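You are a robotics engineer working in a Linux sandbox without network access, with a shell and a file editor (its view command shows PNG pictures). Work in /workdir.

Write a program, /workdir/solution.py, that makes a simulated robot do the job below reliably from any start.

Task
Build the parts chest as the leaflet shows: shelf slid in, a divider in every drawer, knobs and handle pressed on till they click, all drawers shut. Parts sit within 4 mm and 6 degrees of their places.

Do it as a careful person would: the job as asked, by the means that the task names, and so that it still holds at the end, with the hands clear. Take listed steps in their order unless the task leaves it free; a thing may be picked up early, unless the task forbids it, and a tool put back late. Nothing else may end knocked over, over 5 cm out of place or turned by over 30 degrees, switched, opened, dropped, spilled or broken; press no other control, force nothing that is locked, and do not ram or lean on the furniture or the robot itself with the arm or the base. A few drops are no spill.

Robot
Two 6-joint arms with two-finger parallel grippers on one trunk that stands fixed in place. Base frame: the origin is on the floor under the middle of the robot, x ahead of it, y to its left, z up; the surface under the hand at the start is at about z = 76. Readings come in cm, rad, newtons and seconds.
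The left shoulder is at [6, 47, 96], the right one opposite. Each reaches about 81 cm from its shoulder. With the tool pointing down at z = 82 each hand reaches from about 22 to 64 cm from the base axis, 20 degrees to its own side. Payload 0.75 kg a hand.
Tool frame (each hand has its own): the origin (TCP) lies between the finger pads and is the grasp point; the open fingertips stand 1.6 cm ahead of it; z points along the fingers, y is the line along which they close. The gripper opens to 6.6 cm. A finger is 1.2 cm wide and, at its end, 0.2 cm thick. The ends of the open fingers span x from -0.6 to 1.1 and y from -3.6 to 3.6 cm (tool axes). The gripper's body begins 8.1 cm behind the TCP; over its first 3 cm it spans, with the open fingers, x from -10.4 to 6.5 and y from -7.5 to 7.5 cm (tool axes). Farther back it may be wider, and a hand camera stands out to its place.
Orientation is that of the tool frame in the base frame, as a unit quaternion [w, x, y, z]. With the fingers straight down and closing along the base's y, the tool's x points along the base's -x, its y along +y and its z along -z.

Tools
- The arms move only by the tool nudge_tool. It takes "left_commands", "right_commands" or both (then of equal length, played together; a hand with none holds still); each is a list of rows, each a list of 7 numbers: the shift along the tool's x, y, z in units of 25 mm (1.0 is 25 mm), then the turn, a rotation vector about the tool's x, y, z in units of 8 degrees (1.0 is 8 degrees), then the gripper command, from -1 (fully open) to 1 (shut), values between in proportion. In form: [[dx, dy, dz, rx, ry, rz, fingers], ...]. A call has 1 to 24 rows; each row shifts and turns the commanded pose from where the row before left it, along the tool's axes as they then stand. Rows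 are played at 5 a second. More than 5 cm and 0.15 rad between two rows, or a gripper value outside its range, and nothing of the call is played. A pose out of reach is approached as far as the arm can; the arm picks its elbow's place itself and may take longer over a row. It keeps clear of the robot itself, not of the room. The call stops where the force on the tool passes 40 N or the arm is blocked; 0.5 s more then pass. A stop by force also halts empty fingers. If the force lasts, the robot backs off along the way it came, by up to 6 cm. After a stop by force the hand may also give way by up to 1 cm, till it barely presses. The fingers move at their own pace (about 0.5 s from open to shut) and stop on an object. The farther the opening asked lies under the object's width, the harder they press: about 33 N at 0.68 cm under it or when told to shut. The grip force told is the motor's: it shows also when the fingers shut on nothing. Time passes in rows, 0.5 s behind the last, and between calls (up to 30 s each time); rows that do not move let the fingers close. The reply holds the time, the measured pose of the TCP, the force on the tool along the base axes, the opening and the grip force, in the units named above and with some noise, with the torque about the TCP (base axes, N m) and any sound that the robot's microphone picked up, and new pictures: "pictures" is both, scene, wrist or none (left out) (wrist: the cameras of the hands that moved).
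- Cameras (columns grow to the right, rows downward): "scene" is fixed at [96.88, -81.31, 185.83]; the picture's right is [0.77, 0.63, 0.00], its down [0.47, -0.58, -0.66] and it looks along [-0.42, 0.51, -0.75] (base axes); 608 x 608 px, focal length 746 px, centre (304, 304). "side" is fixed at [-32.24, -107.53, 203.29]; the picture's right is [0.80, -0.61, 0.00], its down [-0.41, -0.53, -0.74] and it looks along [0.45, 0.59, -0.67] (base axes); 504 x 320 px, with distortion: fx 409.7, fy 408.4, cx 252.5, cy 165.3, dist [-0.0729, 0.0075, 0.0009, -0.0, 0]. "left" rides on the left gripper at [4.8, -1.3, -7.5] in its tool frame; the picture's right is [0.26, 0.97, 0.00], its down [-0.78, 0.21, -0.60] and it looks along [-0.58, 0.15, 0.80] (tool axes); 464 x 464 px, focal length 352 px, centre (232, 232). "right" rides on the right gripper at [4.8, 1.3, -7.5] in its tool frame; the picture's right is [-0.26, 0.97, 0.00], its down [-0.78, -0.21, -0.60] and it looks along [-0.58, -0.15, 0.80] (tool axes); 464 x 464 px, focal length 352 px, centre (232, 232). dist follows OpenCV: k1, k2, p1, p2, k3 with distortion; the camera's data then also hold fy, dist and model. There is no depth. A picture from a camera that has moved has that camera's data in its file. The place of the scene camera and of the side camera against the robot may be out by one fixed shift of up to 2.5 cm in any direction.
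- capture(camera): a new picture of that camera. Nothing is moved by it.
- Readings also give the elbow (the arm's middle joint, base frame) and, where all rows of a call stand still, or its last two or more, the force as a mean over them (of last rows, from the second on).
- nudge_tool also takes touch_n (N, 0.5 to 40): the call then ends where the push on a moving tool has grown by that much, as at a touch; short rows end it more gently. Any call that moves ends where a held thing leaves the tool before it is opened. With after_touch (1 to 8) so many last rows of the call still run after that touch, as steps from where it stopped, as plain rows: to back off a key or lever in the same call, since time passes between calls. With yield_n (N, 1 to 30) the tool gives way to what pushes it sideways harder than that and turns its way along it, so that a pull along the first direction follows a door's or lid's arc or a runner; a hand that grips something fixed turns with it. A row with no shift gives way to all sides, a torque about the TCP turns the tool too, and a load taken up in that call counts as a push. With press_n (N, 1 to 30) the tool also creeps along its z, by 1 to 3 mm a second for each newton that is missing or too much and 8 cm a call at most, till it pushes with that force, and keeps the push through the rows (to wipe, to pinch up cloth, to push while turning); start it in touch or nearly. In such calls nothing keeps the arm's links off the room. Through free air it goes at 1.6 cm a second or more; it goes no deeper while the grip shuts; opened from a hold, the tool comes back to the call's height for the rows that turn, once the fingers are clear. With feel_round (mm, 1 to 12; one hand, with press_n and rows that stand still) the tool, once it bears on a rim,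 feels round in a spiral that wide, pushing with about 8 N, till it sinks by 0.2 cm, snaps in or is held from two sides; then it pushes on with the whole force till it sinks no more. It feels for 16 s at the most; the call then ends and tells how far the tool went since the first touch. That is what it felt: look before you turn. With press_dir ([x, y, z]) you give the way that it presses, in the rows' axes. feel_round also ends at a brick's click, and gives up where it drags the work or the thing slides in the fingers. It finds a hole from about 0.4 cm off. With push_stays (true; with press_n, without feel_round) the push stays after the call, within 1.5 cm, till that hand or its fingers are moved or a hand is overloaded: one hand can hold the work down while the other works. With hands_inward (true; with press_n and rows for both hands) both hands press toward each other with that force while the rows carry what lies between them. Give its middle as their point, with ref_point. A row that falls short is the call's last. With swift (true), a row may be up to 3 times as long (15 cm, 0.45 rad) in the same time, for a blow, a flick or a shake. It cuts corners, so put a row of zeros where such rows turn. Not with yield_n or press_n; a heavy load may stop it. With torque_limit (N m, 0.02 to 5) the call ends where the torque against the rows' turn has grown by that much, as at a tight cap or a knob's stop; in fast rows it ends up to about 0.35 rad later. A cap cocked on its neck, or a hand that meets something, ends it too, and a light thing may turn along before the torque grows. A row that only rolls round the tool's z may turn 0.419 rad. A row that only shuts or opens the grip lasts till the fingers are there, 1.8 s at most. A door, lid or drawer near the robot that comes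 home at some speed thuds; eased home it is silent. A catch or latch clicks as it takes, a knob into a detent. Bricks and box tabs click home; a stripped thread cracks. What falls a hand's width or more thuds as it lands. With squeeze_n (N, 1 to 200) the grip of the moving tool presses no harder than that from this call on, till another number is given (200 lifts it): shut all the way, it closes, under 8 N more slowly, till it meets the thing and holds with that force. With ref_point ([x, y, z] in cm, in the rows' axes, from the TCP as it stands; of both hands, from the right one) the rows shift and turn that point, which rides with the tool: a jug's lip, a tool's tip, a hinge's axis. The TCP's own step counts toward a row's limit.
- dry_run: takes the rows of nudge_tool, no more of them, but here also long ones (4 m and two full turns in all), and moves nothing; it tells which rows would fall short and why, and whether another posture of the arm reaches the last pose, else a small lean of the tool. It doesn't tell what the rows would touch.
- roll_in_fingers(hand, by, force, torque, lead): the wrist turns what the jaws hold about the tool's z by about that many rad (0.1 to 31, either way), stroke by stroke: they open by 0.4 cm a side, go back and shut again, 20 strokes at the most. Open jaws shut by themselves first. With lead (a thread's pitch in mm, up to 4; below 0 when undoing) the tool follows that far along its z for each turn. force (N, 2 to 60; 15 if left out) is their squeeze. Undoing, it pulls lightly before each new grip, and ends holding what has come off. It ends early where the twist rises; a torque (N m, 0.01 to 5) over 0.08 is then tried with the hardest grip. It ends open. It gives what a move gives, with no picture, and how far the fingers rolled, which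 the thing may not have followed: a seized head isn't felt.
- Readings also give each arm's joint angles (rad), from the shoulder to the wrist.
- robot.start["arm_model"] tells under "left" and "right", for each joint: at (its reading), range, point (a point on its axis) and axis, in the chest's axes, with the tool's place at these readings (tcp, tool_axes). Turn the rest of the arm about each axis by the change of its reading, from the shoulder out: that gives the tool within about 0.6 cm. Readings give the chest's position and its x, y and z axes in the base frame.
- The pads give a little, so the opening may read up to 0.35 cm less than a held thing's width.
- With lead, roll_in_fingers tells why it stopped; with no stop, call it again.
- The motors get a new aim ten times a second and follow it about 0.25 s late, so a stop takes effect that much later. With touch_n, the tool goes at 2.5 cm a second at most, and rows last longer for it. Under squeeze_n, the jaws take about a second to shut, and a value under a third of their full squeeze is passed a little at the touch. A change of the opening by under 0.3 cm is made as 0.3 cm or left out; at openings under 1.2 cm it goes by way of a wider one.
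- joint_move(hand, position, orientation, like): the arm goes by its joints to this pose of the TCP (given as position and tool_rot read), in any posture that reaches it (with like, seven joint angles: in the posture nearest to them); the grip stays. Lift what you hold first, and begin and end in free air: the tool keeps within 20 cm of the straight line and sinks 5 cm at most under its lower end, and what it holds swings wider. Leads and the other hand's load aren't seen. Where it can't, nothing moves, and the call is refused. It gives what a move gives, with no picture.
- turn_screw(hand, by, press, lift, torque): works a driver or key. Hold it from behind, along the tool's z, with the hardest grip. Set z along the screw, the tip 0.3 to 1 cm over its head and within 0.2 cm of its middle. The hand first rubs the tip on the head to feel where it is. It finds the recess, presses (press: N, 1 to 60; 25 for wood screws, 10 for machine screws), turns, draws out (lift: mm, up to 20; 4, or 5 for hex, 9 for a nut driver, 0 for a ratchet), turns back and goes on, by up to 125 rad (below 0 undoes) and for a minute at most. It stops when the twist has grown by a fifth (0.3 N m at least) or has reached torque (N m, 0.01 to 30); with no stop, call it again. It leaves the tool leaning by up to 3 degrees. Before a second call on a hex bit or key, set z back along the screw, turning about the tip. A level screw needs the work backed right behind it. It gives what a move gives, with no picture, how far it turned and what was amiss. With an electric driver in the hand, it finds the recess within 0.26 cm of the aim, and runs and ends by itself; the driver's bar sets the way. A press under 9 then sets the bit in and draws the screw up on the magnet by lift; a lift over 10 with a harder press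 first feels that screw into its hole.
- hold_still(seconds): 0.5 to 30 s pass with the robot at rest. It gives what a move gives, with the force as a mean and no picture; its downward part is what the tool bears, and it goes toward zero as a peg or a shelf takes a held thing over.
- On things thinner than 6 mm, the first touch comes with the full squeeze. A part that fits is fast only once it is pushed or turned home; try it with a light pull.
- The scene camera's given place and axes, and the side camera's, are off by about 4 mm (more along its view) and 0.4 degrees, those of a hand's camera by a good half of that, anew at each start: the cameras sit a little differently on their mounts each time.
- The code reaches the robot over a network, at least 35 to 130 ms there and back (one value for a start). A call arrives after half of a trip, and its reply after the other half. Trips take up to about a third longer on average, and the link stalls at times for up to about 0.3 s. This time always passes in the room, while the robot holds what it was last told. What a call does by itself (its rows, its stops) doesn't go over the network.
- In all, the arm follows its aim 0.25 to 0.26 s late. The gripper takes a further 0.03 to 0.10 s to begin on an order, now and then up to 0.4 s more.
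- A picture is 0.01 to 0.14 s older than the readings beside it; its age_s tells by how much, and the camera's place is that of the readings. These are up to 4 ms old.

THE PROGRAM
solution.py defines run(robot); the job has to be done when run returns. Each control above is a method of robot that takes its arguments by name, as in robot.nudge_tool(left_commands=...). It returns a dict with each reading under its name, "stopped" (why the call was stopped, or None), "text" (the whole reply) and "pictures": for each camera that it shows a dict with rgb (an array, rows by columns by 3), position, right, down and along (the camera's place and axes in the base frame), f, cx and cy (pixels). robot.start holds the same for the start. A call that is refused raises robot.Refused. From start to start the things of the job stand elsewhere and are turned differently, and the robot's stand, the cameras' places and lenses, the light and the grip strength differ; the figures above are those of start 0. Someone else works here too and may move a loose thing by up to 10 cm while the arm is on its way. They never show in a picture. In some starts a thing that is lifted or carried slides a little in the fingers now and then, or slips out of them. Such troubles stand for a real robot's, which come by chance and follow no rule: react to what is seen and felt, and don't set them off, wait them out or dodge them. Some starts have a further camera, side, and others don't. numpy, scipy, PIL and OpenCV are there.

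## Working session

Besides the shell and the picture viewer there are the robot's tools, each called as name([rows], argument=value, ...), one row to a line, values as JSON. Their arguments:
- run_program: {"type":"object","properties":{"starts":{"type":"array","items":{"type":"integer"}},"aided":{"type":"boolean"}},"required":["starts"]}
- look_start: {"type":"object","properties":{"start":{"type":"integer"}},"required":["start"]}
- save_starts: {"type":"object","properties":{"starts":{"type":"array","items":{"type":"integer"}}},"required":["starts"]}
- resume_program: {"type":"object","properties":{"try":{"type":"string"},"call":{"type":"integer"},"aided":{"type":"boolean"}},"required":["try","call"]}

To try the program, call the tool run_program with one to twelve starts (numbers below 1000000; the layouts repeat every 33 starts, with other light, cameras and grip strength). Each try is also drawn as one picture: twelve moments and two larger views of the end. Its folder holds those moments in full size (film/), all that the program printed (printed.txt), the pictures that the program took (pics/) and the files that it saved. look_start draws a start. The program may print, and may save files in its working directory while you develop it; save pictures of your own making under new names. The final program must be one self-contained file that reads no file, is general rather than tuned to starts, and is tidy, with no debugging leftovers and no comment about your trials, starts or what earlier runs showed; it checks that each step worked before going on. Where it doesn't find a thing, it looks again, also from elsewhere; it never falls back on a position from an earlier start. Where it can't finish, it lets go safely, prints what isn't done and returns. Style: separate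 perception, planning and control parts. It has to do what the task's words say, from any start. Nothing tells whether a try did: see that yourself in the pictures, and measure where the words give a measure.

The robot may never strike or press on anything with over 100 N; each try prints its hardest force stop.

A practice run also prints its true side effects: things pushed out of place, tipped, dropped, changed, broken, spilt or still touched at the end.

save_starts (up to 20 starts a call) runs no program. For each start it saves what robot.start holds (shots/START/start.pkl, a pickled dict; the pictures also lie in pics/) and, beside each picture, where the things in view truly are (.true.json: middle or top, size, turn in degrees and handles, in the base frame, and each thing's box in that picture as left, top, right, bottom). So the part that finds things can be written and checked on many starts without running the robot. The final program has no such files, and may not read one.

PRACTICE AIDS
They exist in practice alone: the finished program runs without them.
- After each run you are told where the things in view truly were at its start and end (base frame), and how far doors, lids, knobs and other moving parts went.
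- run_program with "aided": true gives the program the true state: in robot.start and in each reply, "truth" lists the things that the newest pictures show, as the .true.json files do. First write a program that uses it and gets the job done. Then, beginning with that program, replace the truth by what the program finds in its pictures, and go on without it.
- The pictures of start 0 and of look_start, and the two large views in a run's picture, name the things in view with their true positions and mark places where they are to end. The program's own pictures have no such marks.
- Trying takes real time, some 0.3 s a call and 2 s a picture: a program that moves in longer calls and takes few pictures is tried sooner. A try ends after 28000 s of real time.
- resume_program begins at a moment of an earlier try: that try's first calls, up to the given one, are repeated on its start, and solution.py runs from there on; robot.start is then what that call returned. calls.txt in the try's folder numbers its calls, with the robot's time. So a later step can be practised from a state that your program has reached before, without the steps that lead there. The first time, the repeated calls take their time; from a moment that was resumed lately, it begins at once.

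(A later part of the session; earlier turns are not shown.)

```bash
cd /workdir/dev; cat src/50* src/55* src/57* src/58*
```

```text
# ---------------------------------------------------------------------------
# Planning: what is in the way
# ---------------------------------------------------------------------------


class Relief:
    """The height of all that stands on the bench, on a grid."""

    CELL, CORNER, SIZE = 0.2, np.array([26.0, -80.0]), (310, 780)

    def __init__(self, world, *without):
        self.heights = np.maximum(self.patches(world.clutter, 60, 15), self.patches(world.blind, 2 * KNOB_RADIUS, 3))
        slabs = []
        for shape, frame in world.placed(*without):
            boxes = zip(shape.centres, shape.halves)
            if shape is LEAFLET:
                boxes = [((4, 0, z), (4, 21, 1)) for z in range(1, 31, 2)]
            elif shape is DRAWER:
                boxes = [(shape.middle, shape.high - shape.middle)]
            for centre, half in boxes:
                corners = apply(frame, centre + half * np.array(list(itertools.product((-1, 1), repeat=3))))
                slabs.append((corners[:, 2].max() - TABLE_Z, corners[:, :2]))
        standing = np.zeros_like(self.heights)
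        for height, outline in sorted(slabs, key=lambda slab: slab[0]):
            cells = np.round((outline - self.CORNER) / self.CELL * 16).astype(np.int32)
            cv2.fillConvexPoly(standing, cv2.convexHull(cells), float(height), shift=4)
        self.heights = np.maximum(self.heights, standing)
        self.widened = {}

    def patches(self, places, height, size):
        heights = np.zeros(self.SIZE[::-1], np.float32)
        heights[tuple(self.cells(places)[::-1])] = height
        return cv2.dilate(heights, np.ones((size, size), np.uint8))

    def cells(self, points):
        return [np.clip((points[..., axis] - self.CORNER[axis]) / self.CELL + 0.5, 0, self.SIZE[axis] - 1)
                .astype(np.int32) for axis in (0, 1)]

    def under(self, points, reach):
        """The greatest height within a level distance of each point."""
        radius = round(reach / self.CELL)
        if radius not in self.widened:
            disc = cv2.getStructuringElement(cv2.MORPH_ELLIPSE, (2 * radius + 1,) * 2)
            self.widened[radius] = cv2.dilate(self.heights, disc)
        columns, rows = self.cells(points)
        return self.widened[radius][rows, columns]

    def clears(self, frames, points, margin, radius=0.0, floor=0.0):
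        """For each frame, whether balls round these of its points keep a margin from the things.

        From the bare bench they need only keep the distance floor.
        """
        points = apply_each(frames, points)
        heights = self.under(points, margin + radius)
        return np.all(points[..., 2] - radius - TABLE_Z >= np.where(heights > 0, heights + margin, floor), axis=1)

    def clears_hand(self, tools, opening, margin, floor=0.0):
        return (self.clears(tools, finger_points(round(opening, 1)), margin, floor=floor)
                & self.clears(tools, BALLS, 0.3 + margin, BALL_RADIUS, 0.5))

    def crowding(self, tools, opening):
        """A cost for the hand's nearness to things, infinite where it would touch them."""
        costs = np.where(self.clears_hand(tools, opening, 0.0), 4.0, np.inf)
        for margin, cost in ((0.4, 1.2), (1.0, 0.0)):
            fits = np.flatnonzero(costs < np.inf)
            costs[fits[self.clears_hand(tools[fits], opening, margin)]] = cost
        return costs
# ---------------------------------------------------------------------------
# Planning: routes by which parts get from grip to grip, and the hands' paths
# ---------------------------------------------------------------------------

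HOVER = 3.5
MOVE_PRICE = 8.0


class NoWay(Failure):
    """Planning finds no way."""


def movable(thing):
    return thing.shape in PARTS and thing.shape is not DIVIDER and not thing.parts(DRAWER)


def hovering(tools):
    """The poses from which the hand goes down to these."""
    return shifted(tools, HOVER * (0.5 * Z - 0.5 * tools[..., :3, 2]))


def pose_costs(arm, relief, tools, opening):
    """What it costs a hand to come down to each pose."""
    costs = arm.strain(tools)
    reached = np.flatnonzero(costs < np.inf)
    costs[reached] = (np.maximum(costs[reached], arm.strain(hovering(tools[reached])))
                      + relief.crowding(tools[reached], opening))
    return costs


def grip_costs(arm, relief, frames, grips):
    """A table of costs, with a row for each frame of the part and a column for each grip."""
    return np.stack([pose_costs(arm, relief, frames @ grip.pose, grip.opening) + grip.price(arm) for grip in grips], 1)


def way_costs(ways, relief, frames):
    """For each frame of a part, the costs of the ways (arm, grip, cost of going on) to take it."""
    return np.stack([pose_costs(arm, relief, frames @ grip.pose, grip.opening) + grip.price(arm) + onward
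                     for arm, grip, onward in ways], 1)


def readiness(ways, relief, frames):
    return way_costs(ways, relief, frames).min(1)


def away_from(frame, reach):
    return lambda relief, frames: np.where(np.linalg.norm(frames[:, :2, 3] - frame[:2, 3], axis=1) > reach, 0.0, np.inf)


def before_case(case, points):
    """Which points lie in the space before the case's front, where parts are slid in."""
    local = apply(inverse(case), points)
    return (local[..., 0] < 0) & (local[..., 0] > -21) & (np.abs(local[..., 1]) < 12.5)


def free_spots(world, relief, thing, step=2.0):
    """Frames at which the thing can be put down on the bare bench, and a cost for the tight, far or hindering ones."""
    stance = max(STANCES.get(thing.shape, [np.eye(4)]), key=lambda frame: frame[2, :3] @ thing.frame[2, :3])
    places = np.stack(np.meshgrid(np.arange(world.edge + 3, 68, step), np.arange(-62, 62, step)), -1).reshape(-1, 2)
    places = np.c_[places, np.zeros(len(places))]
    places = places[relief.under(places, 1.0) == 0]
    frames = np.vstack([shifted(np.tile(flat_pose(0, 0, yaw * DEG) @ stance, (len(places), 1, 1)), places)
                        for yaw in range(0, 360, 15 if thing.shape is CASE else 30)])
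    points = apply_each(frames, thing.underside)
    free = (points[..., 0].min(1) > world.edge + 1.0) & (relief.under(points, 0.8).max(1) == 0)
    frames, points = frames[free], points[free]
    costs = (2.5 * (relief.under(points, 2.0).max(1) > 0) + 1.0 * (points[..., 0].min(1) < world.edge + 3)
             + np.linalg.norm(frames[:, :3, 3] - thing.frame[:3, 3], axis=1) / 12)
    for case in world.all(CASE):
        if case is not thing:
            costs += 4.0 * before_case(case.frame, points).any(1)
    return frames, costs


def plan_move(arms, world, thing, worth):
    """The first move (arm, grip, spot) of the cheapest route to a good place, or None to leave the thing be.

    worth gives the cost of going on from each of an array of frames, among the things of a relief.
    """
    relief = Relief(world, thing)
    staying = worth(relief, thing.frame[None])[0]
    if staying < MOVE_PRICE:
        return None
    holds = [(arm, grip) for arm in arms for grip in GRIPS[thing.shape]]
    taking = np.array([grip_costs(arm, relief, thing.frame[None], [grip])[0, 0] for arm, grip in holds])
    spots, spot_costs = free_spots(world, relief, thing)
    to_go = worth(relief, spots) + spot_costs + MOVE_PRICE

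    def costs_at(chosen, wanted):
        table = np.full((len(spots), len(holds)), np.inf)
        for index in np.flatnonzero(wanted):
            table[chosen, index] = grip_costs(holds[index][0], relief, spots[chosen], holds[index][1:])[:, 0]
        return table

    totals = taking + costs_at(to_go < np.inf, taking < np.inf) + to_go[:, None]
    if min(staying, np.min(totals, initial=np.inf)) > 2.5 * MOVE_PRICE and taking.min() < np.inf:
        costs = costs_at(slice(None), np.ones(len(holds)))
        for _ in range(3):
            onward = np.min(costs + to_go[:, None], axis=0, initial=np.inf)
            to_go = np.minimum(to_go, np.min(costs + onward, axis=1) + spot_costs + MOVE_PRICE)
        totals = taking + costs + to_go[:, None]
    if min(staying, np.min(totals, initial=np.inf)) == np.inf:
        raise NoWay(f"no way to bring the {thing.shape.name} where it is needed")
    if staying <= np.min(totals, initial=np.inf):
        return None
    spot, hold = np.unravel_index(totals.argmin(), totals.shape)
    return (*holds[hold], spots[spot])


def plan_put(arm, world, thing, hold, opening, worth):
    """The best spot at which a hand can put down what it holds."""
    relief = Relief(world, thing)
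    spots, costs = free_spots(world, relief, thing)
    costs += pose_costs(arm, relief, spots @ inverse(hold), opening)
    good = np.flatnonzero(costs < np.inf)
    if not len(good):
        raise NoWay(f"no room to put down the {thing.shape.name}")
    if worth:
        costs[good] += np.minimum(worth(relief, spots[good]), 3 * MOVE_PRICE)
    return spots[costs.argmin()]


def straight(start, end, step=3.5):
    whole = difference(start, end)
    count = int(max(np.linalg.norm(whole[:3]) / step, np.linalg.norm(whole[3:]) / 0.13)) + 1
    return np.array([nudged(start, whole * (index + 1) / count) for index in range(count)])


def sweeps(arm, start, end):
    """Ways between two poses that turn about the vertical, the short and the long way round."""
    turn = end[:3, :3] @ start[:3, :3].T
    short = math.atan2(turn[1, 0] - turn[0, 1], turn[0, 0] + turn[1, 1])
    tilt = rotation_vector(rot_z(-short) @ turn)
    for angle in (short, short - math.copysign(2 * math.pi, short)):
        count = int(max(distance(start, end) / 3.5, (abs(angle) + np.linalg.norm(tilt)) / 0.13)) + 1
        tools = [pose(start[:3, 3] + share * (end[:3, 3] - start[:3, 3]),
                      rot_z(share * angle) @ rotation(share * tilt) @ start[:3, :3])
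                 for share in np.arange(1, count + 1) / count]
        yield np.array([arm.within_reach(tool, 59.8) for tool in tools[:-1]] + [end])


def swing(arm, start, end):
    """The way between two poses on which all joints turn evenly."""
    first, last = arm.solve(start), arm.solve(end)
    if np.isnan([first, last]).any():
        return end[None]
    count = int(np.sum(np.abs(last - first) * (14, 14, 10, 5, 7, 5))) + 1
    return np.array([arm.forward(first + (last - first) * (index + 1) / count) for index in range(count)])


def body_balls(arm, tool, opening):
    """Centres and radii of balls that cover a hand and, if its arm is given, the forearm."""
    fingers = finger_points(round(opening, 1))
    centres = [apply(tool, BALLS), apply(tool, fingers)]
    radii = [np.full(len(BALLS), BALL_RADIUS), np.zeros(len(fingers))]
    if arm is not None:
        elbow, wrist = arm.chain(arm.solve(tool))[2][2:4]
        centres.append(np.linspace(wrist, elbow, 8))
        radii.append(np.full(8, 4.5))
    return np.vstack(centres), np.concatenate(radii)


def gap_between(first, second):
    (centres_a, radii_a), (centres_b, radii_b) = first, second
    return float(np.nanmin(np.linalg.norm(centres_a[:, None] - centres_b, axis=2) - radii_a[:, None] - radii_b))


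def plan_path(arm, relief, other, start, goal, opening, load=None, level_load=False):
    """Tool poses from start to goal over the things between: legs at whose ends the hand should pause.

    other are the balls of the other arm. load is the underside of what the hand holds, in the tool's frame.
    """
    def clear(tools, margin):
        free = relief.clears_hand(tools, opening, margin, margin)
        return free if load is None else free & relief.clears(tools, load, margin, floor=min(margin, 0.8))

    def gap(tools):
        return min(gap_between(body_balls(arm, tool, opening), other) for tool in tools)

    def smooth(tools):
        q = arm.solve(np.vstack([start[None], tools]))
        return np.all(arm.room(q[1:]) > 0.02) and np.all(np.abs(np.diff(q, axis=0)) < 0.5) and np.all(q[1:, 4] > 0.1)

    levels = sorted({start[2, 3], goal[2, 3], *(min(start[2, 3], goal[2, 3]) + np.array([1.5, 3, 5, 8, 12, 17, 24]))})
    for margin in (1.4, 0.6):
        for level in levels:
            up, over = (arm.within_reach(shifted(end, Z * (level - end[2, 3]))) if level > end[2, 3] else end
                        for end in (start, goal))
            rise = [straight(start, up)] if up is not start else []
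            fall = [straight(over, goal)] if over is not goal else []
            for middle in itertools.chain(sweeps(arm, up, over), [] if level_load else [swing(arm, up, over)]):
                legs = [*rise, middle, *fall]
                between = np.vstack([up[None], middle])
                if not smooth(np.vstack(legs)) or not clear(between, margin).all():
                    continue
                if (all(clear(leg[:-1], 0.0).all() for leg in rise + fall)
                        and gap(np.vstack(legs)) > min(3.0, gap([start, goal]) - 0.5)):
                    return legs
    raise NoWay(f"no clear path for the {arm.side} hand")
# ---------------------------------------------------------------------------
# Planning: where the parts belong and how the hands get them there
# ---------------------------------------------------------------------------

SHELF_SEAT = pose((0.05, 0, CASE_LEDGE))
DIVIDER_SEAT = pose(GROOVE)
KNOB_SEAT = pose(HOLE)
BAYS = [pose((0.1, y, z)) for z in (CASE_FLOOR, CASE_LEDGE + SHELF_PLATE) for y in (-BAY_PITCH, 0, BAY_PITCH)]
HANDLE_SEAT = pose((0, 0, SOCKET_TOP))
MOUTH_GAP = 1.0


def twins(seat):
    """The seats of a part that is the same either way round."""
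    return [seat, turned(seat)]


def shortfall(tool, opening):
    """How far a tool pose, given in the case's frame, has to be drawn back to stay before the case's front."""
    fingers, balls = apply(tool, finger_points(round(opening, 1))), apply(tool, BALLS) + BALL_RADIUS * (X - Z)
    points = np.vstack([fingers[fingers[:, 2] < CASE_TOP + 1], balls[balls[:, 2] < SOCKET_TOP]])
    return max(0.0, np.max(points[:, 0], initial=-np.inf) - CASE_FRONT + 0.4)


def mouth_depth(shape, seat):
    """How far a part slides from where its back meets the case's front to its seat."""
    return seat[0, 3] + shape.high[0] - CASE_FRONT


def slide_stations(shape, seat, grip):
    """Tool poses in the case's frame at which a part starts to slide in and at which it is let go."""
    tool = seat @ grip.pose
    short = shortfall(tool, grip.opening)
    if seat[0, 3] - short < CASE_FRONT + 1.0:
        return []
    return [shifted(tool, -X * back) for back in (mouth_depth(shape, seat) + MOUTH_GAP, short)]


def station_costs(arm, relief, targets, stations, opening):
    """For each frame of the target, the cost of working at the most awkward of some tool poses on it."""
    if not stations:
        return np.full(len(targets), np.inf)
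    costs = np.max([arm.strain(targets @ station) for station in stations], axis=0)
    reached = np.flatnonzero(costs < np.inf)
    costs[reached] += np.max([relief.crowding(targets[reached] @ station, opening) for station in stations], axis=0)
    return costs


def slide_costs(arm, relief, cases, shape, seats, grips):
    """The cost of sliding a part into the case: a row for each frame of the case and a column for each grip."""
    costs = np.stack([np.min([station_costs(arm, relief, cases, slide_stations(shape, seat, grip), grip.opening)
                              for seat in seats], axis=0) for grip in grips], 1)
    reached = np.flatnonzero(costs.min(1) < np.inf)
    waiting = shifted(seats[0], -X * (mouth_depth(shape, seats[0]) + 2 * MOUTH_GAP) + 0.7 * Z)
    costs[reached[~relief.clears(cases[reached] @ waiting, shape.underside, 0.6)]] = np.inf
    return costs


def handle_costs(arm, relief, cases, grip):
    """The cost of setting the handle on cases at these frames: a column for each way round."""
    return np.stack([station_costs(arm, relief, cases, [shifted(seat @ grip.pose, Z * z) for z in (0.3, 3)], grip.opening)
                     for seat in twins(HANDLE_SEAT)], 1)


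def divider_costs(arm, relief, drawers, grip):
    """The cost of setting a divider into drawers at these frames, either way round."""
    return np.min([pose_costs(arm, relief, drawers @ seat @ grip.pose, grip.opening)
                   for seat in twins(DIVIDER_SEAT)], axis=0)


def plan_watch(arm, relief, blockers, bodies, sights, bearings):
    """A pose from which an open hand's camera sees most of some points, best along one of the bearings.

    blockers are the solids that may hide them, bodies the balls of the other arm that it has to keep off.
    """
    middle = sights.mean(0)
    options = list(itertools.product(np.arange(-180, 180, 15) * DEG, (-10, 5, 20, 35), (0, -25, 25), (17, 21, 26, 32)))
    tools = np.array([pose(axes=tool_axes(yaw, pitch * DEG, lean * DEG)) for yaw, pitch, lean, _ in options])
    reach = np.array([option[3] for option in options])
    rays = (tools @ arm.mount)[:, :3, :3] @ unit([0, -0.12, 1])
    eyes = middle - rays * reach[:, None]
    tools[:, :3, 3] = eyes - tools[:, :3, :3] @ arm.mount[:3, 3]
    costs = arm.strain(tools) + reach / 4 + 6 * (1 - np.max(rays @ np.transpose(bearings), axis=1))
    costs[~relief.clears_hand(tools, 6.6, 1.6, 1.6)] = np.inf
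    best = (np.inf, None)
    for index in np.argsort(costs):
        if costs[index] >= best[0]:
            break
        gap = min(gap_between(body_balls(arm, tools[index], 6.6), body) for body in bodies)
        if gap > 4:
            best = min(best, (costs[index] + 12 * blockers.hide(eyes[index], sights).mean(), index))
    if best[1] is None:
        raise NoWay(f"the {arm.side} hand finds no place to watch from")
    return tools[best[1]]


def meeting_rolls(drawer_tool, knob_tool):
    """The rolls of the knob at which the two hands pass each other, with a cost for each.

    The tools' poses are given in the frames of the parts that they hold.
    """
    holder = body_balls(None, drawer_tool, 5.1)
    gaps = {roll: gap_between(holder, body_balls(None, KNOB_SEAT @ pose(axes=rot_x(roll * DEG)) @ knob_tool, 3.2))
            for roll in (-60, -45, -30, 30, 45, 60)}
    return [(roll, abs(roll) / 25 + max(0.0, 4.0 - gap)) for roll, gap in gaps.items() if gap > 2.0]


def plan_meeting(holder, presser, relief, edge, drawer_tool, knob_tool):
    """Where in the air two hands best press a knob on: the drawer's frame and the knob's seat."""
    level = np.array([flat_pose(x, y, yaw * DEG, TABLE_Z + height) for x in edge + np.array([4, 7, 10, 13])
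                      for y in (0, 8, 16) for yaw in range(60, 121, 15) for height in (4.5, 6.5, 9, 13)])
    best = (np.inf, None, None)
    for (roll, cost), share in itertools.product(meeting_rolls(drawer_tool, knob_tool), (0, 0.5)):
        frames = level @ pose(axes=rot_x(-share * roll * DEG))
        seat = KNOB_SEAT @ pose(axes=rot_x(roll * DEG))
        totals = (cost + share + (frames[:, 2, 3] - TABLE_Z) / 3 + 3 * ramp(frames[:, 0, 3], edge + 9, edge + 4)
                  + station_costs(holder, relief, frames, [drawer_tool, shifted(drawer_tool, -3 * X)], 6.6)
                  + station_costs(presser, relief, frames, [shifted(seat @ knob_tool, X * x) for x in (-4, 3)], 3.2))
        totals[~relief.clears(frames, DRAWER.underside, 1.2, floor=1.2)] = np.inf
        best = min(best, (totals.min(), frames[totals.argmin()], seat), key=lambda entry: entry[0])
    if best[0] == np.inf:
        raise NoWay("no room for the hands to meet")
    return best[1:]
# ---------------------------------------------------------------------------
# Planning: where things have to stand for each step, and which hand takes them how
# ---------------------------------------------------------------------------

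STORE_Y, DIVIDING_Y = 17.0, -13.0
WAYS_IN = {SHELF: X, DRAWER: X, DIVIDER: -Z, HANDLE: -Z}


def finite_ways(arm, grips, costs):
    return [(arm, grip, cost) for grip, cost in zip(grips, costs) if cost < np.inf]


def push_poses(part, push, short):
    """Tool poses on a part's target: to look at the part from, to start pushing at and to end at."""
    start, end = (shifted(part.seat @ push.pose, -WAYS_IN[part.shape] * back) for back in (short + 0.6, -0.3))
    return hovering(shifted(start, -WAYS_IN[part.shape] * 1.2)), start, end


def push_costs(ways, part, relief, targets):
    """The cost of pushing a part home: a row for each frame of its target and a column for each way (arm, push)."""
    return np.stack([station_costs(arm, relief, targets, push_poses(part, push, distance(part.frame, part.seat)), 1.0)
                     + push.price(arm) for arm, push in ways], 1)


class Stations:
    """The costs of the places at which the steps may be done, and the ways (arm, grip, cost of going on) to do them.

    The right arm fits the shelf, the dividers and the knobs; the left one holds the drawers and slides them in.
    """

    def __init__(self, world, left, right):
        self.world, self.left, self.right = world, left, right

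    def case_for_drawers(self, relief, frames):
        """Once filled the case stays, so the handle has to be set on there too, and must not lie close to it."""
        costs = 1.5 * np.max([slide_costs(self.left, relief, frames, DRAWER, [bay], DRAWER_GRIPS[5:6])[:, 0]
                              for bay in BAYS[:3:2]], axis=0)
        good = np.flatnonzero(costs < np.inf)
        arms, cases = (self.left, self.right), frames[good]
        costs[good] += 0.3 * np.min([handle_costs(arm, relief, cases, grip) for arm in arms for grip in LEG_GRIPS], (0, 2))
        costs[good] += 0.3 * np.min([arm.strain(cases @ shifted(HANDLE_SEAT @ push.pose, 4 * Z)) + push.cost
                                     for arm in arms for push in PUSHES[HANDLE]], axis=0)
        for handle in self.world.all(HANDLE):
            costs[good] += 6 * ramp(np.linalg.norm(cases[:, :2, 3] - handle.frame[:2, 3], axis=1), 19, 13)
        return costs

    def case_for_shelf(self, relief, frames):
        costs = 1.5 * slide_costs(self.right, relief, frames, SHELF, [SHELF_SEAT], SHELF_GRIPS[3:5]).max(1)
        good = np.flatnonzero(costs < np.inf)
        costs[good] += np.minimum(self.case_for_drawers(relief, frames[good]), MOVE_PRICE)
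        return costs

    def shelf_ways(self, relief, case):
        costs = slide_costs(self.right, relief, case.frame[None], SHELF, twins(SHELF_SEAT), SHELF_GRIPS)[0]
        return finite_ways(self.right, SHELF_GRIPS, costs)

    def dividing_costs(self, ways, relief, drawers):
        costs = np.stack([divider_costs(arm, relief, drawers, grip) + cost for arm, grip, cost in ways], 1)
        return np.where(drawers[:, 1:2, 3] > DIVIDING_Y, costs, np.inf)

    def stored(self, ways):
        return lambda relief, frames: readiness(ways, relief, frames) + 2 * MOVE_PRICE * (frames[:, 1, 3] < STORE_Y)

    @property
    def holding_ways(self):
        """A drawer that gets its knob is held at its back, best with the camera looking at its front."""
        return [(self.left, grip, 10.0 * (grip.yaw == 0)) for grip in DRAWER_GRIPS
                if grip.tips[0] > 2 and grip.tips[2] < 2 and grip.pitch in (-20, 42)]

    @property
    def knob_ways(self):
        return [(self.right, grip, (grip.pitch - 22) / 6) for grip in KNOB_GRIPS if grip.yaw == 0 and grip.pitch >= 20]

    @property
    def sliding_ways(self):
        return [(self.left, grip, 0.0) for grip in DRAWER_GRIPS[5:7]]

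    def bay_ways(self, relief, case, bay):
        costs = slide_costs(self.left, relief, case.frame[None], DRAWER, [bay], DRAWER_GRIPS)[0]
        return finite_ways(self.left, DRAWER_GRIPS, costs)

    def handle_ways(self, relief, case):
        grips = LEG_GRIPS + BAR_GRIPS
        return [way for arm in (self.left, self.right) for way in finite_ways(
            arm, grips, [handle_costs(arm, relief, case.frame[None], grip).min() for grip in grips])]

    def readiest(self, things, worth):
        """The thing that stands best for a step, or else the one that is easiest to move."""
        def rank(thing):
            relief, frames = Relief(self.world, thing), thing.frame[None]
            ease = min(grip_costs(arm, relief, frames, GRIPS[thing.shape]).min() for arm in (self.left, self.right))
            return min(worth(relief, frames)[0], 2 * MOVE_PRICE + ease + thing.frame[1, 3] / 20) + 3 * thing.setbacks
        return min(things, key=rank)
```

```bash
cd /workdir/dev; cat src/60* src/70*
```

```text
# ---------------------------------------------------------------------------
# Control: one hand, steered in its true pose against friction and sag
# ---------------------------------------------------------------------------

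FULL_OPENING = 6.6
FRICTION_LAG = np.array([0.0045, 0.011, 0.0035, 0.004, 0.002, 0.004])
MOVE_COST = np.array([4.0, 10.0, 4.0, 4.0, 3.0, 2.0])
STIFFNESS = np.array([85.0, 180.0, 250.0, 45.0, 90.0, 20.0]) * 100
MAX_ROWS = 24


class Hand:
    """Keeps track of where a hand is and where its motors aim, and moves it.

    held is the thing in it, hold that thing's frame in the tool's and origin the pose at which it was lifted.
    refuge is a pose in free air to which the hand can go straight back.
    """

    def __init__(self, rig, side, start):
        self.rig, self.side = rig, side
        self.arm = Arm(side, start)
        self.read(start)
        self.aim = self.motors.copy()
        self.sag, self.push, self.lead = np.zeros((3, 6))
        self.set_opening(self.opening)
        self.held = self.hold = self.grip = self.origin = self.refuge = None

    def read(self, reply):
        self.motors = self.arm.motor_angles(reply)
        self.opening = reply[self.side + "_opening"]
        self.force = np.array(reply[self.side + "_wrist_force"], float)

    @property
    def q(self):
        return self.motors + self.arm.offsets

    @property
    def tool(self):
        return self.arm.forward(self.q)

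    @property
    def width(self):
        """The opening that the fingers have or are about to get."""
        return max(self.opening, (1 - self.fingers) / 2 * FULL_OPENING)

    @property
    def body(self):
        return body_balls(self.arm, self.tool, self.width)

    def feels_thing(self):
        return max(0.03, self.grip.width - 0.45) < self.opening < self.grip.width + 0.25

    def joints_for(self, tools):
        q = self.arm.solve(np.array(tools))
        if np.any(self.arm.room(q) < -0.03):
            raise Failure(f"the {self.side} hand cannot reach {np.round(tools[-1][:3, 3], 1)}")
        return q

    def rows_through(self, aims):
        """Rows that take the motors' aim through these joint angles."""
        rows, last = [], self.arm.forward(self.aim)
        for aim in aims:
            goal = self.arm.forward(aim)
            whole = difference(last, goal)
            parts = int(max(np.linalg.norm(whole[:3]) / 4.9, np.linalg.norm(whole[3:]) / 0.147)) + 1
            for _ in range(parts):
                step = np.r_[last[:3, :3].T @ whole[:3] / 2.5, last[:3, :3].T @ whole[3:] / (8 * DEG)]
                rows.append([*map(float, step / parts), self.fingers])
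                last = nudged(last, whole / parts)
            self.aim = aim
        return rows

    def aims_along(self, path):
        """Motor aims for a path of true joint angles: each leads its joint by what friction holds back."""
        aims, last = [], self.q
        lead = np.clip(self.aim + self.sag - self.push - self.motors, -FRICTION_LAG, FRICTION_LAG)
        for q in path:
            moving = np.abs(q - last) > 0.0007
            lead = np.where(moving, FRICTION_LAG * np.sign(q - last), 0.6 * lead)
            aims.append(q - self.arm.offsets - self.sag + self.push + lead)
            last = np.where(moving, q, last)
        self.lead = lead
        return aims

    def learn_sag(self, share):
        """Joints that were led to their place show by their miss how far they hang."""
        led = np.abs(self.lead) >= FRICTION_LAG
        self.sag += np.where(led, share, 0.0) * (self.motors - self.aim + self.lead - self.sag)

    def rows_along(self, legs):
        """Rows along legs of true tool poses, with a pause after each."""
        aims = iter(self.aims_along(self.joints_for(np.vstack(legs))))
        return [row for leg in legs for row in self.rows_through([next(aims) for _ in leg]) + self.still(1)]

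    def follow(self, legs, **options):
        return self.rig.follow({self: legs}, **options)

    def move(self, goal, step=2.0, **options):
        return self.follow([straight(self.tool, goal, step)], **options)

    def still(self, count):
        return [[0.0] * 6 + [self.fingers]] * count

    def correction(self, goal, within, point, loose, turn):
        """The cheapest change of the joints that takes a point of the tool to its place; None if it is there.

        Along the direction loose the point may be farther off.
        """
        scale = np.diag([0, 0, 0, 1 / turn, 1 / turn, 1 / turn])
        scale[:3, :3] = (np.eye(3) - 0.7 * np.outer(loose, loose)) / within
        here = self.tool @ pose(point)
        miss = scale @ difference(here, goal @ pose(point))
        if np.linalg.norm(miss[:3]) < 1 and np.linalg.norm(miss[3:]) < 1:
            return None
        slopes = scale @ self.arm.jacobian(self.q, here[:3, 3])
        return np.linalg.solve(slopes.T @ slopes + np.diag((6 * MOVE_COST) ** 2), slopes.T @ miss)

    def steer(self, goal, within, tries, step=2.0, point=FINGERTIP, loose=0 * Z, turn=1.0 * DEG):
        """Moves to a pose and corrects until a point of the tool is that near its place."""
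        if distance(self.tool, goal) > 0.5:
            self.move(goal, step)
        for _ in range(tries):
            change = self.correction(goal, within, point, loose, turn)
            if change is None:
                return
            self.rig.run({self: self.rows_through(self.aims_along([self.q + change]))})
            self.learn_sag(0.5)

    def rows_to_push(self, force, point):
        """Rows that offset the motors' aim so that the tool exerts a force at a point."""
        push = self.arm.jacobian(self.q, point)[:3].T @ force / STIFFNESS
        aims = [self.aim + (push - self.push) * share for share in (1 / 3, 2 / 3, 1)]
        self.push = push
        return self.rows_through(aims)

    def set_opening(self, width):
        self.fingers = float(np.clip(1 - 2 * width / FULL_OPENING, -1, 1))

    def open_to(self, width, **options):
        self.set_opening(width)
        return self.rig.play({self: self.still(1)}, **options)

    def release(self):
        opening = self.grip.opening
        self.held = self.hold = self.grip = None
        self.open_to(opening)

    def look(self):
        return self.rig.look(self)[0]

    def move_and_look(self, goal, step=2.0):
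        return self.rig.views(self.move(goal, step, rest=1, pictures="wrist"))[0]


class Rig:
    """The robot with both its hands, and the count of the clicks that it has heard."""

    def __init__(self, robot):
        self.robot, self.clicks = robot, 0
        self.hands = {side: Hand(self, side, robot.start) for side in SIDES}

    def play(self, rows, pictures="none", **options):
        """Plays rows of one or both hands, in as many calls as that takes, until one is stopped."""
        count = max(map(len, rows.values()))
        rows = {hand: own + hand.still(count - len(own)) for hand, own in rows.items()}
        for first in range(0, count, MAX_ROWS):
            commands = {hand.side + "_commands": own[first:first + MAX_ROWS] for hand, own in rows.items()}
            last = first + MAX_ROWS >= count
            try:
                reply = self.robot.nudge_tool(**commands, pictures=pictures if last else "none", **options)
            except self.robot.Refused as refusal:
                reply = dict(self.robot.hold_still(seconds=0.5), stopped=f"refused: {refusal}")
            self.clicks += "snap" in reply["text"]
            for hand in self.hands.values():
                hand.read(reply)
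            if reply["stopped"] or "out of reach" in reply["text"]:
                for hand in rows:
                    hand.aim, hand.push = hand.motors.copy(), np.zeros(6)
                reply["stopped"] = reply["stopped"] or "out of reach"
                break
        return reply

    def run(self, rows, **options):
        """Plays rows that nothing should stop."""
        reply = self.play(rows, **options)
        if reply["stopped"]:
            raise Failure(reply["stopped"])
        return reply

    def follow(self, paths, rest=0, **options):
        """Moves one or both hands along legs of tool poses."""
        reply = self.run({hand: hand.rows_along(legs) + hand.still(rest) for hand, legs in paths.items()}, **options)
        for hand in paths:
            hand.learn_sag(0.7)
        return reply

    def views(self, reply):
        return [View(reply["pictures"][side], hand.arm, hand.motors, hand.opening)
                for side, hand in self.hands.items() if side in reply["pictures"]]

    def look(self, *hands):
        return self.views(self.run({hand: hand.still(1) for hand in hands}, pictures="wrist"))
# ---------------------------------------------------------------------------
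# Control: looking for things, taking them and putting them down
# ---------------------------------------------------------------------------

# TCP x, distance to the hand's own side, z; then yaw, pitch and lean toward the middle, in degrees
TOUR = [((36, 3, 101), (5, 0, 0)), ((44, 8, 101), (55, 5, 0)), ((50, 12, 98), (-70, -10, 22)),
        ((50, 12, 102), (35, 14, 0)), ((33, 18, 102), (10, -16, 0)), ((51, 22, 103), (25, 0, 0)),
        ((45, 30, 94), (120, -12, -25)), ((33, 33, 102), (10, -18, 0)), ((43, 42, 103), (15, 10, 0)),
        ((42, 60, 99), (85, -8, -12)), ((35, 54, 102), (0, -10, 6)), ((43, 40, 95), (-80, -5, 12))]
PARKED = ((30, 38, 104), (15, 0, 0))


def stop_pose(hand, stop):
    (x, y, z), (yaw, pitch, lean) = stop
    sign = hand.arm.sign
    return pose((x, sign * y, z), tool_axes(-sign * yaw * DEG, pitch * DEG, -sign * lean * DEG))


class Worker:
    """The robot with what it knows of the bench."""

    def __init__(self, rig):
        self.rig, self.world = rig, World()
        self.right, self.left = self.hands = rig.hands["right"], rig.hands["left"]

    @property
    def held(self):
        return [hand.held for hand in self.hands if hand.held]

    @property
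    def free_hands(self):
        return [hand for hand in self.hands if not hand.held]

    @property
    def free_arms(self):
        return [hand.arm for hand in self.free_hands]

    def other(self, hand):
        return self.left if hand is self.right else self.right

    def relief(self, *without):
        return Relief(self.world, *self.held, *without)

    def go(self, hand, goal, **options):
        """Moves a hand through free air, clear of the things and of the other hand."""
        load = apply(hand.hold, hand.held.underside) if hand.held else None
        legs = plan_path(hand.arm, self.relief(), self.other(hand).body, hand.tool, goal, hand.width, load,
                         bool(hand.held) and hand.held.shape in (CASE, DRAWER))
        hand.refuge = None
        reply = hand.follow(legs, **options)
        hand.refuge = goal
        return reply

    def park(self, hand):
        if distance(hand.tool, stop_pose(hand, PARKED)) > 5:
            self.go(hand, stop_pose(hand, PARKED))

    def travel(self, hand, goal, **options):
        if not self.other(hand).held:
            self.park(self.other(hand))
        return self.go(hand, goal, **options)

    def travel_and_look(self, hand, goal):
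        return self.rig.views(self.travel(hand, goal, rest=1, pictures="wrist"))[0]

    def tour(self):
        """Pictures of the bench from high above it, taken by the hands that are free."""
        views = []
        for hand in self.free_hands:
            hand.set_opening(FULL_OPENING)
            hand.refuge = None
        for stops in zip(TOUR, TOUR[6:] + TOUR[:6]):
            paths = {hand: [swing(hand.arm, hand.tool, stop_pose(hand, stop))]
                     for hand, stop in zip(self.hands, stops) if not hand.held}
            views += self.rig.views(self.rig.follow(paths, rest=2, pictures="wrist"))
        keep("tour", views)
        return views

    def peeks(self, places):
        """Pictures of some places on the bench from low down, from each hand that can get them."""
        views, sights = [], np.c_[places, np.full(len(places), TABLE_Z + KNOB_RADIUS)]
        for hand in self.free_hands:
            with contextlib.suppress(NoWay):
                parked = body_balls(self.other(hand).arm, stop_pose(self.other(hand), PARKED), FULL_OPENING)
                goal = plan_watch(hand.arm, self.relief(), Solids(self.world.placed()),
                                  [self.other(hand).body if self.other(hand).held else parked], sights, [-Z])
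                views.append(self.travel_and_look(hand, goal))
        keep("peek", views)
        return views

    def survey(self):
        """Takes stock of the bench; where parts are lacking it looks again from elsewhere."""
        world, views = self.world, self.tour()
        if world.edge is None:
            gap, count = calibrate({hand.side: hand.arm for hand in self.hands}, views)
            log("calibration", gap, count)
            if gap > 0.25 or count < 100:
                raise Failure("the hands' pictures of the bench do not agree")
            for hand in self.hands:
                hand.arm.bench_colour = bench_colour([view for view in views if view.arm is hand.arm])
        take_stock(world, views, self.held)
        places = [thing.frame[None, :2, 3] for thing in world.lost] + [world.blind[::20]] * bool(len(world.blind))
        more = [view for spot in places for view in self.peeks(spot)]
        if more:
            take_stock(world, views + more, self.held)
        for hand in self.free_hands:
            self.park(hand)

    def blockers(self, view, *without):
        """What may hide things in a picture, but for the fingers of the hand that took it."""
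        return ([entry for entry in self.world.placed(*without) if entry[0] in (CASE, DRAWER, SHELF, DIVIDER)]
                + [(hand_shape(round(hand.opening, 1)), hand.tool) for hand in self.hands if hand.arm is not view.arm])

    def measure(self, thing, view):
        """The frame of a thing on the bench as one camera sees it; what is known of its place follows."""
        frame = fit_standing(thing, view, self.blockers(view, thing))
        if frame is None:
            self.world.lose(thing)
            raise Failure(f"the {thing.shape.name} is not where it was")
        thing.frame = frame if thing.shape is SHELF else along_bench(thing.frame, frame)
        return frame

    def measure_hold(self, hand, view):
        thing = hand.held
        thing.frame = fit_held(thing, view.tool @ hand.hold, view, self.blockers(view, thing))
        hand.hold = inverse(view.tool) @ thing.frame

    def close_on(self, hand, thing, grip):
        hand.grip, planned = grip, thing.frame
        hand.set_opening(grip.opening)
        view = self.travel_and_look(hand, hovering(planned @ grip.pose))
        for last in (False, True):
            seen = self.measure(thing, view)
            if distance(seen, planned) > 0.8 and grip_costs(hand.arm, self.relief(thing), seen[None], [grip]) == np.inf:
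                raise Failure(f"the {thing.shape.name} has moved out of the hand's reach")
            goal = seen @ grip.pose
            near = blend(goal, hovering(goal), 0.7 if thing.shape is DRAWER else 0.5)
            hand.steer(near, 0.15, 3)
            view = None if last else hand.look()
        hand.steer(goal, 0.15, 3, step=1.0)
        log("at grip", dd(goal, hand.tool))
        hand.open_to(0)
        log("closed", hand.opening)
        if not hand.feels_thing():
            raise Failure(f"the fingers missed the {thing.shape.name}")
        off = difference(inverse(hand.tool) @ seen, inverse(grip.pose))
        hand.held, hand.hold = thing, nudged(inverse(grip.pose), -off * (1, 0, 1, 0, 1, 0))

    def take(self, hand, thing, grip):
        log("TAKE", thing.shape.name, hand.side, grip.tips, grip.yaw, grip.pitch, grip.lean, desc(thing.frame))
        self.close_on(hand, thing, grip)
        if thing.shape is CASE:
            for part in thing.fitted:
                part.home = False
        hand.refuge = hand.origin = hand.arm.within_reach(shifted(hand.tool, Z * 1.9))
        self.measure_hold(hand, hand.move_and_look(hand.origin, 1.0))

    def put(self, hand, frame):
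        thing = hand.held
        log("PUT", thing.shape.name, desc(frame))
        above = hand.arm.within_reach(shifted(frame @ inverse(hand.hold), Z * 1.6))
        self.measure_hold(hand, self.travel_and_look(hand, above))
        goal = frame @ inverse(hand.hold)
        hand.move(shifted(goal, Z * 0.4), 1.0)
        hand.move(shifted(goal, -Z * 0.1), 0.5)
        thing.frame = along_bench(frame, hand.tool @ hand.hold)
        hand.release()
        hand.refuge = hand.arm.within_reach(hovering(hand.tool))
        self.measure(thing, hand.move_and_look(hand.refuge))

    def put_down(self, hand, worth=None):
        self.put(hand, plan_put(hand.arm, self.world, hand.held, hand.hold, hand.grip.opening, worth))

    def carry(self, thing, arm, grip, spot):
        self.take(self.rig.hands[arm.side], thing, grip)
        self.put(self.rig.hands[arm.side], spot)

    def make_room(self, thing):
        """Moves away the nearest neighbour of a thing that can be moved."""
        for other in sorted(self.world.things, key=lambda neighbour: distance(neighbour.frame, thing.frame)):
            reach = 9 + np.linalg.norm(other.shape.high[:2]) + np.linalg.norm(thing.shape.high[:2])
            if other is not thing and other not in self.held and movable(other):
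                with contextlib.suppress(NoWay):
                    move = plan_move(self.free_arms, self.world, other, away_from(thing.frame, reach))
                    if move:
                        log("MAKE ROOM for", thing.shape.name)
                        return self.carry(other, *move)
        raise NoWay(f"no way to bring the {thing.shape.name} where it is needed")

    def shift(self, thing, worth):
        """Moves a thing, in as many moves as that takes, to a place where worth is low."""
        for _ in range(8):
            try:
                move = plan_move(self.free_arms, self.world, thing, worth)
            except NoWay:
                self.make_room(thing)
                continue
            if move is None:
                return
            self.carry(thing, *move)
        raise Failure(f"the {thing.shape.name} does not get where it is needed")

    def best_way(self, thing, ways):
        """The hand and the grip of the best of the ways (arm, grip, cost of going on) to take a thing."""
        costs = way_costs(ways, self.relief(thing), thing.frame[None])[0]
        if costs.min() == np.inf:
            raise NoWay(f"no way to take the {thing.shape.name}")
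        arm, grip, _ = ways[costs.argmin()]
        return self.rig.hands[arm.side], grip

    def fetch(self, thing, ways):
        """Takes a thing in one of the ways, after moving it if need be; returns the hand."""
        if not ways:
            raise NoWay(f"no way to fit the {thing.shape.name}")
        self.shift(thing, functools.partial(readiness, ways))
        hand, grip = self.best_way(thing, ways)
        self.take(hand, thing, grip)
        return hand

    def press(self, hands, way, point, forces):
        """Pushes harder and harder until it clicks, and tells if it did. A second hand backs the work."""
        clicks = self.rig.clicks

        def push(force):
            reply = self.rig.play({hand: hand.rows_to_push(sign * force * way, point) for hand, sign in zip(hands, (1, -1))})
            log("PUSH", force, hands[0].tool[:3, 3], hands[0].force, extras(reply))
            return reply["stopped"]

        for force in forces:
            if push(force) or self.rig.clicks > clicks:
                break
        push(0)
        return self.rig.clicks > clicks

    def back_out(self, hand):
        """Brings a hand into free air after a failure; if it has no thing any more, that is lost."""
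        if hand.grip:
            hand.arm.setbacks[hand.grip] += 1
            if hand.held and not hand.feels_thing():
                hand.held.frame = hand.tool @ hand.hold
                self.world.lose(hand.held)
            if hand.held not in self.world.things:
                hand.release()
        hand.push = np.zeros(6)
        with contextlib.suppress(Failure):
            hand.move(hand.arm.within_reach(shifted(hand.tool, 2 * Z)) if hand.refuge is None else hand.refuge)

    def regroup(self):
        """Frees the hands and looks the bench over. A divider would not stand, so it stays in the hand."""
        for hand in self.hands:
            self.back_out(hand)
        for hand in self.hands:
            if hand.held and hand.held.shape is DIVIDER:
                self.travel(hand, hand.arm.within_reach(shifted(hand.origin, 2.5 * Z)))
            elif hand.held:
                self.put_down(hand)
        for hand in self.free_hands:
            self.withdraw(hand)
        self.survey()

    def withdraw(self, hand):
        """Parks a hand, by way of a place straight above if no path is found."""
        try:
            self.park(hand)
        except NoWay:
            hand.move(hand.arm.within_reach(shifted(hand.tool, 6 * Z)))
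            self.park(hand)

    def let_go(self):
        """Puts down whatever the hands hold and takes them out of the way."""
        for hand in self.hands:
            with contextlib.suppress(Failure):
                self.back_out(hand)
                if hand.held:
                    self.put_down(hand)
            with contextlib.suppress(Failure):
                if hand.held:
                    self.rig.play({hand: hand.rows_along([straight(hand.tool, shifted(hand.tool, -12 * Z), 0.5)])}, touch_n=6)
                    hand.release()
                self.withdraw(hand)
```

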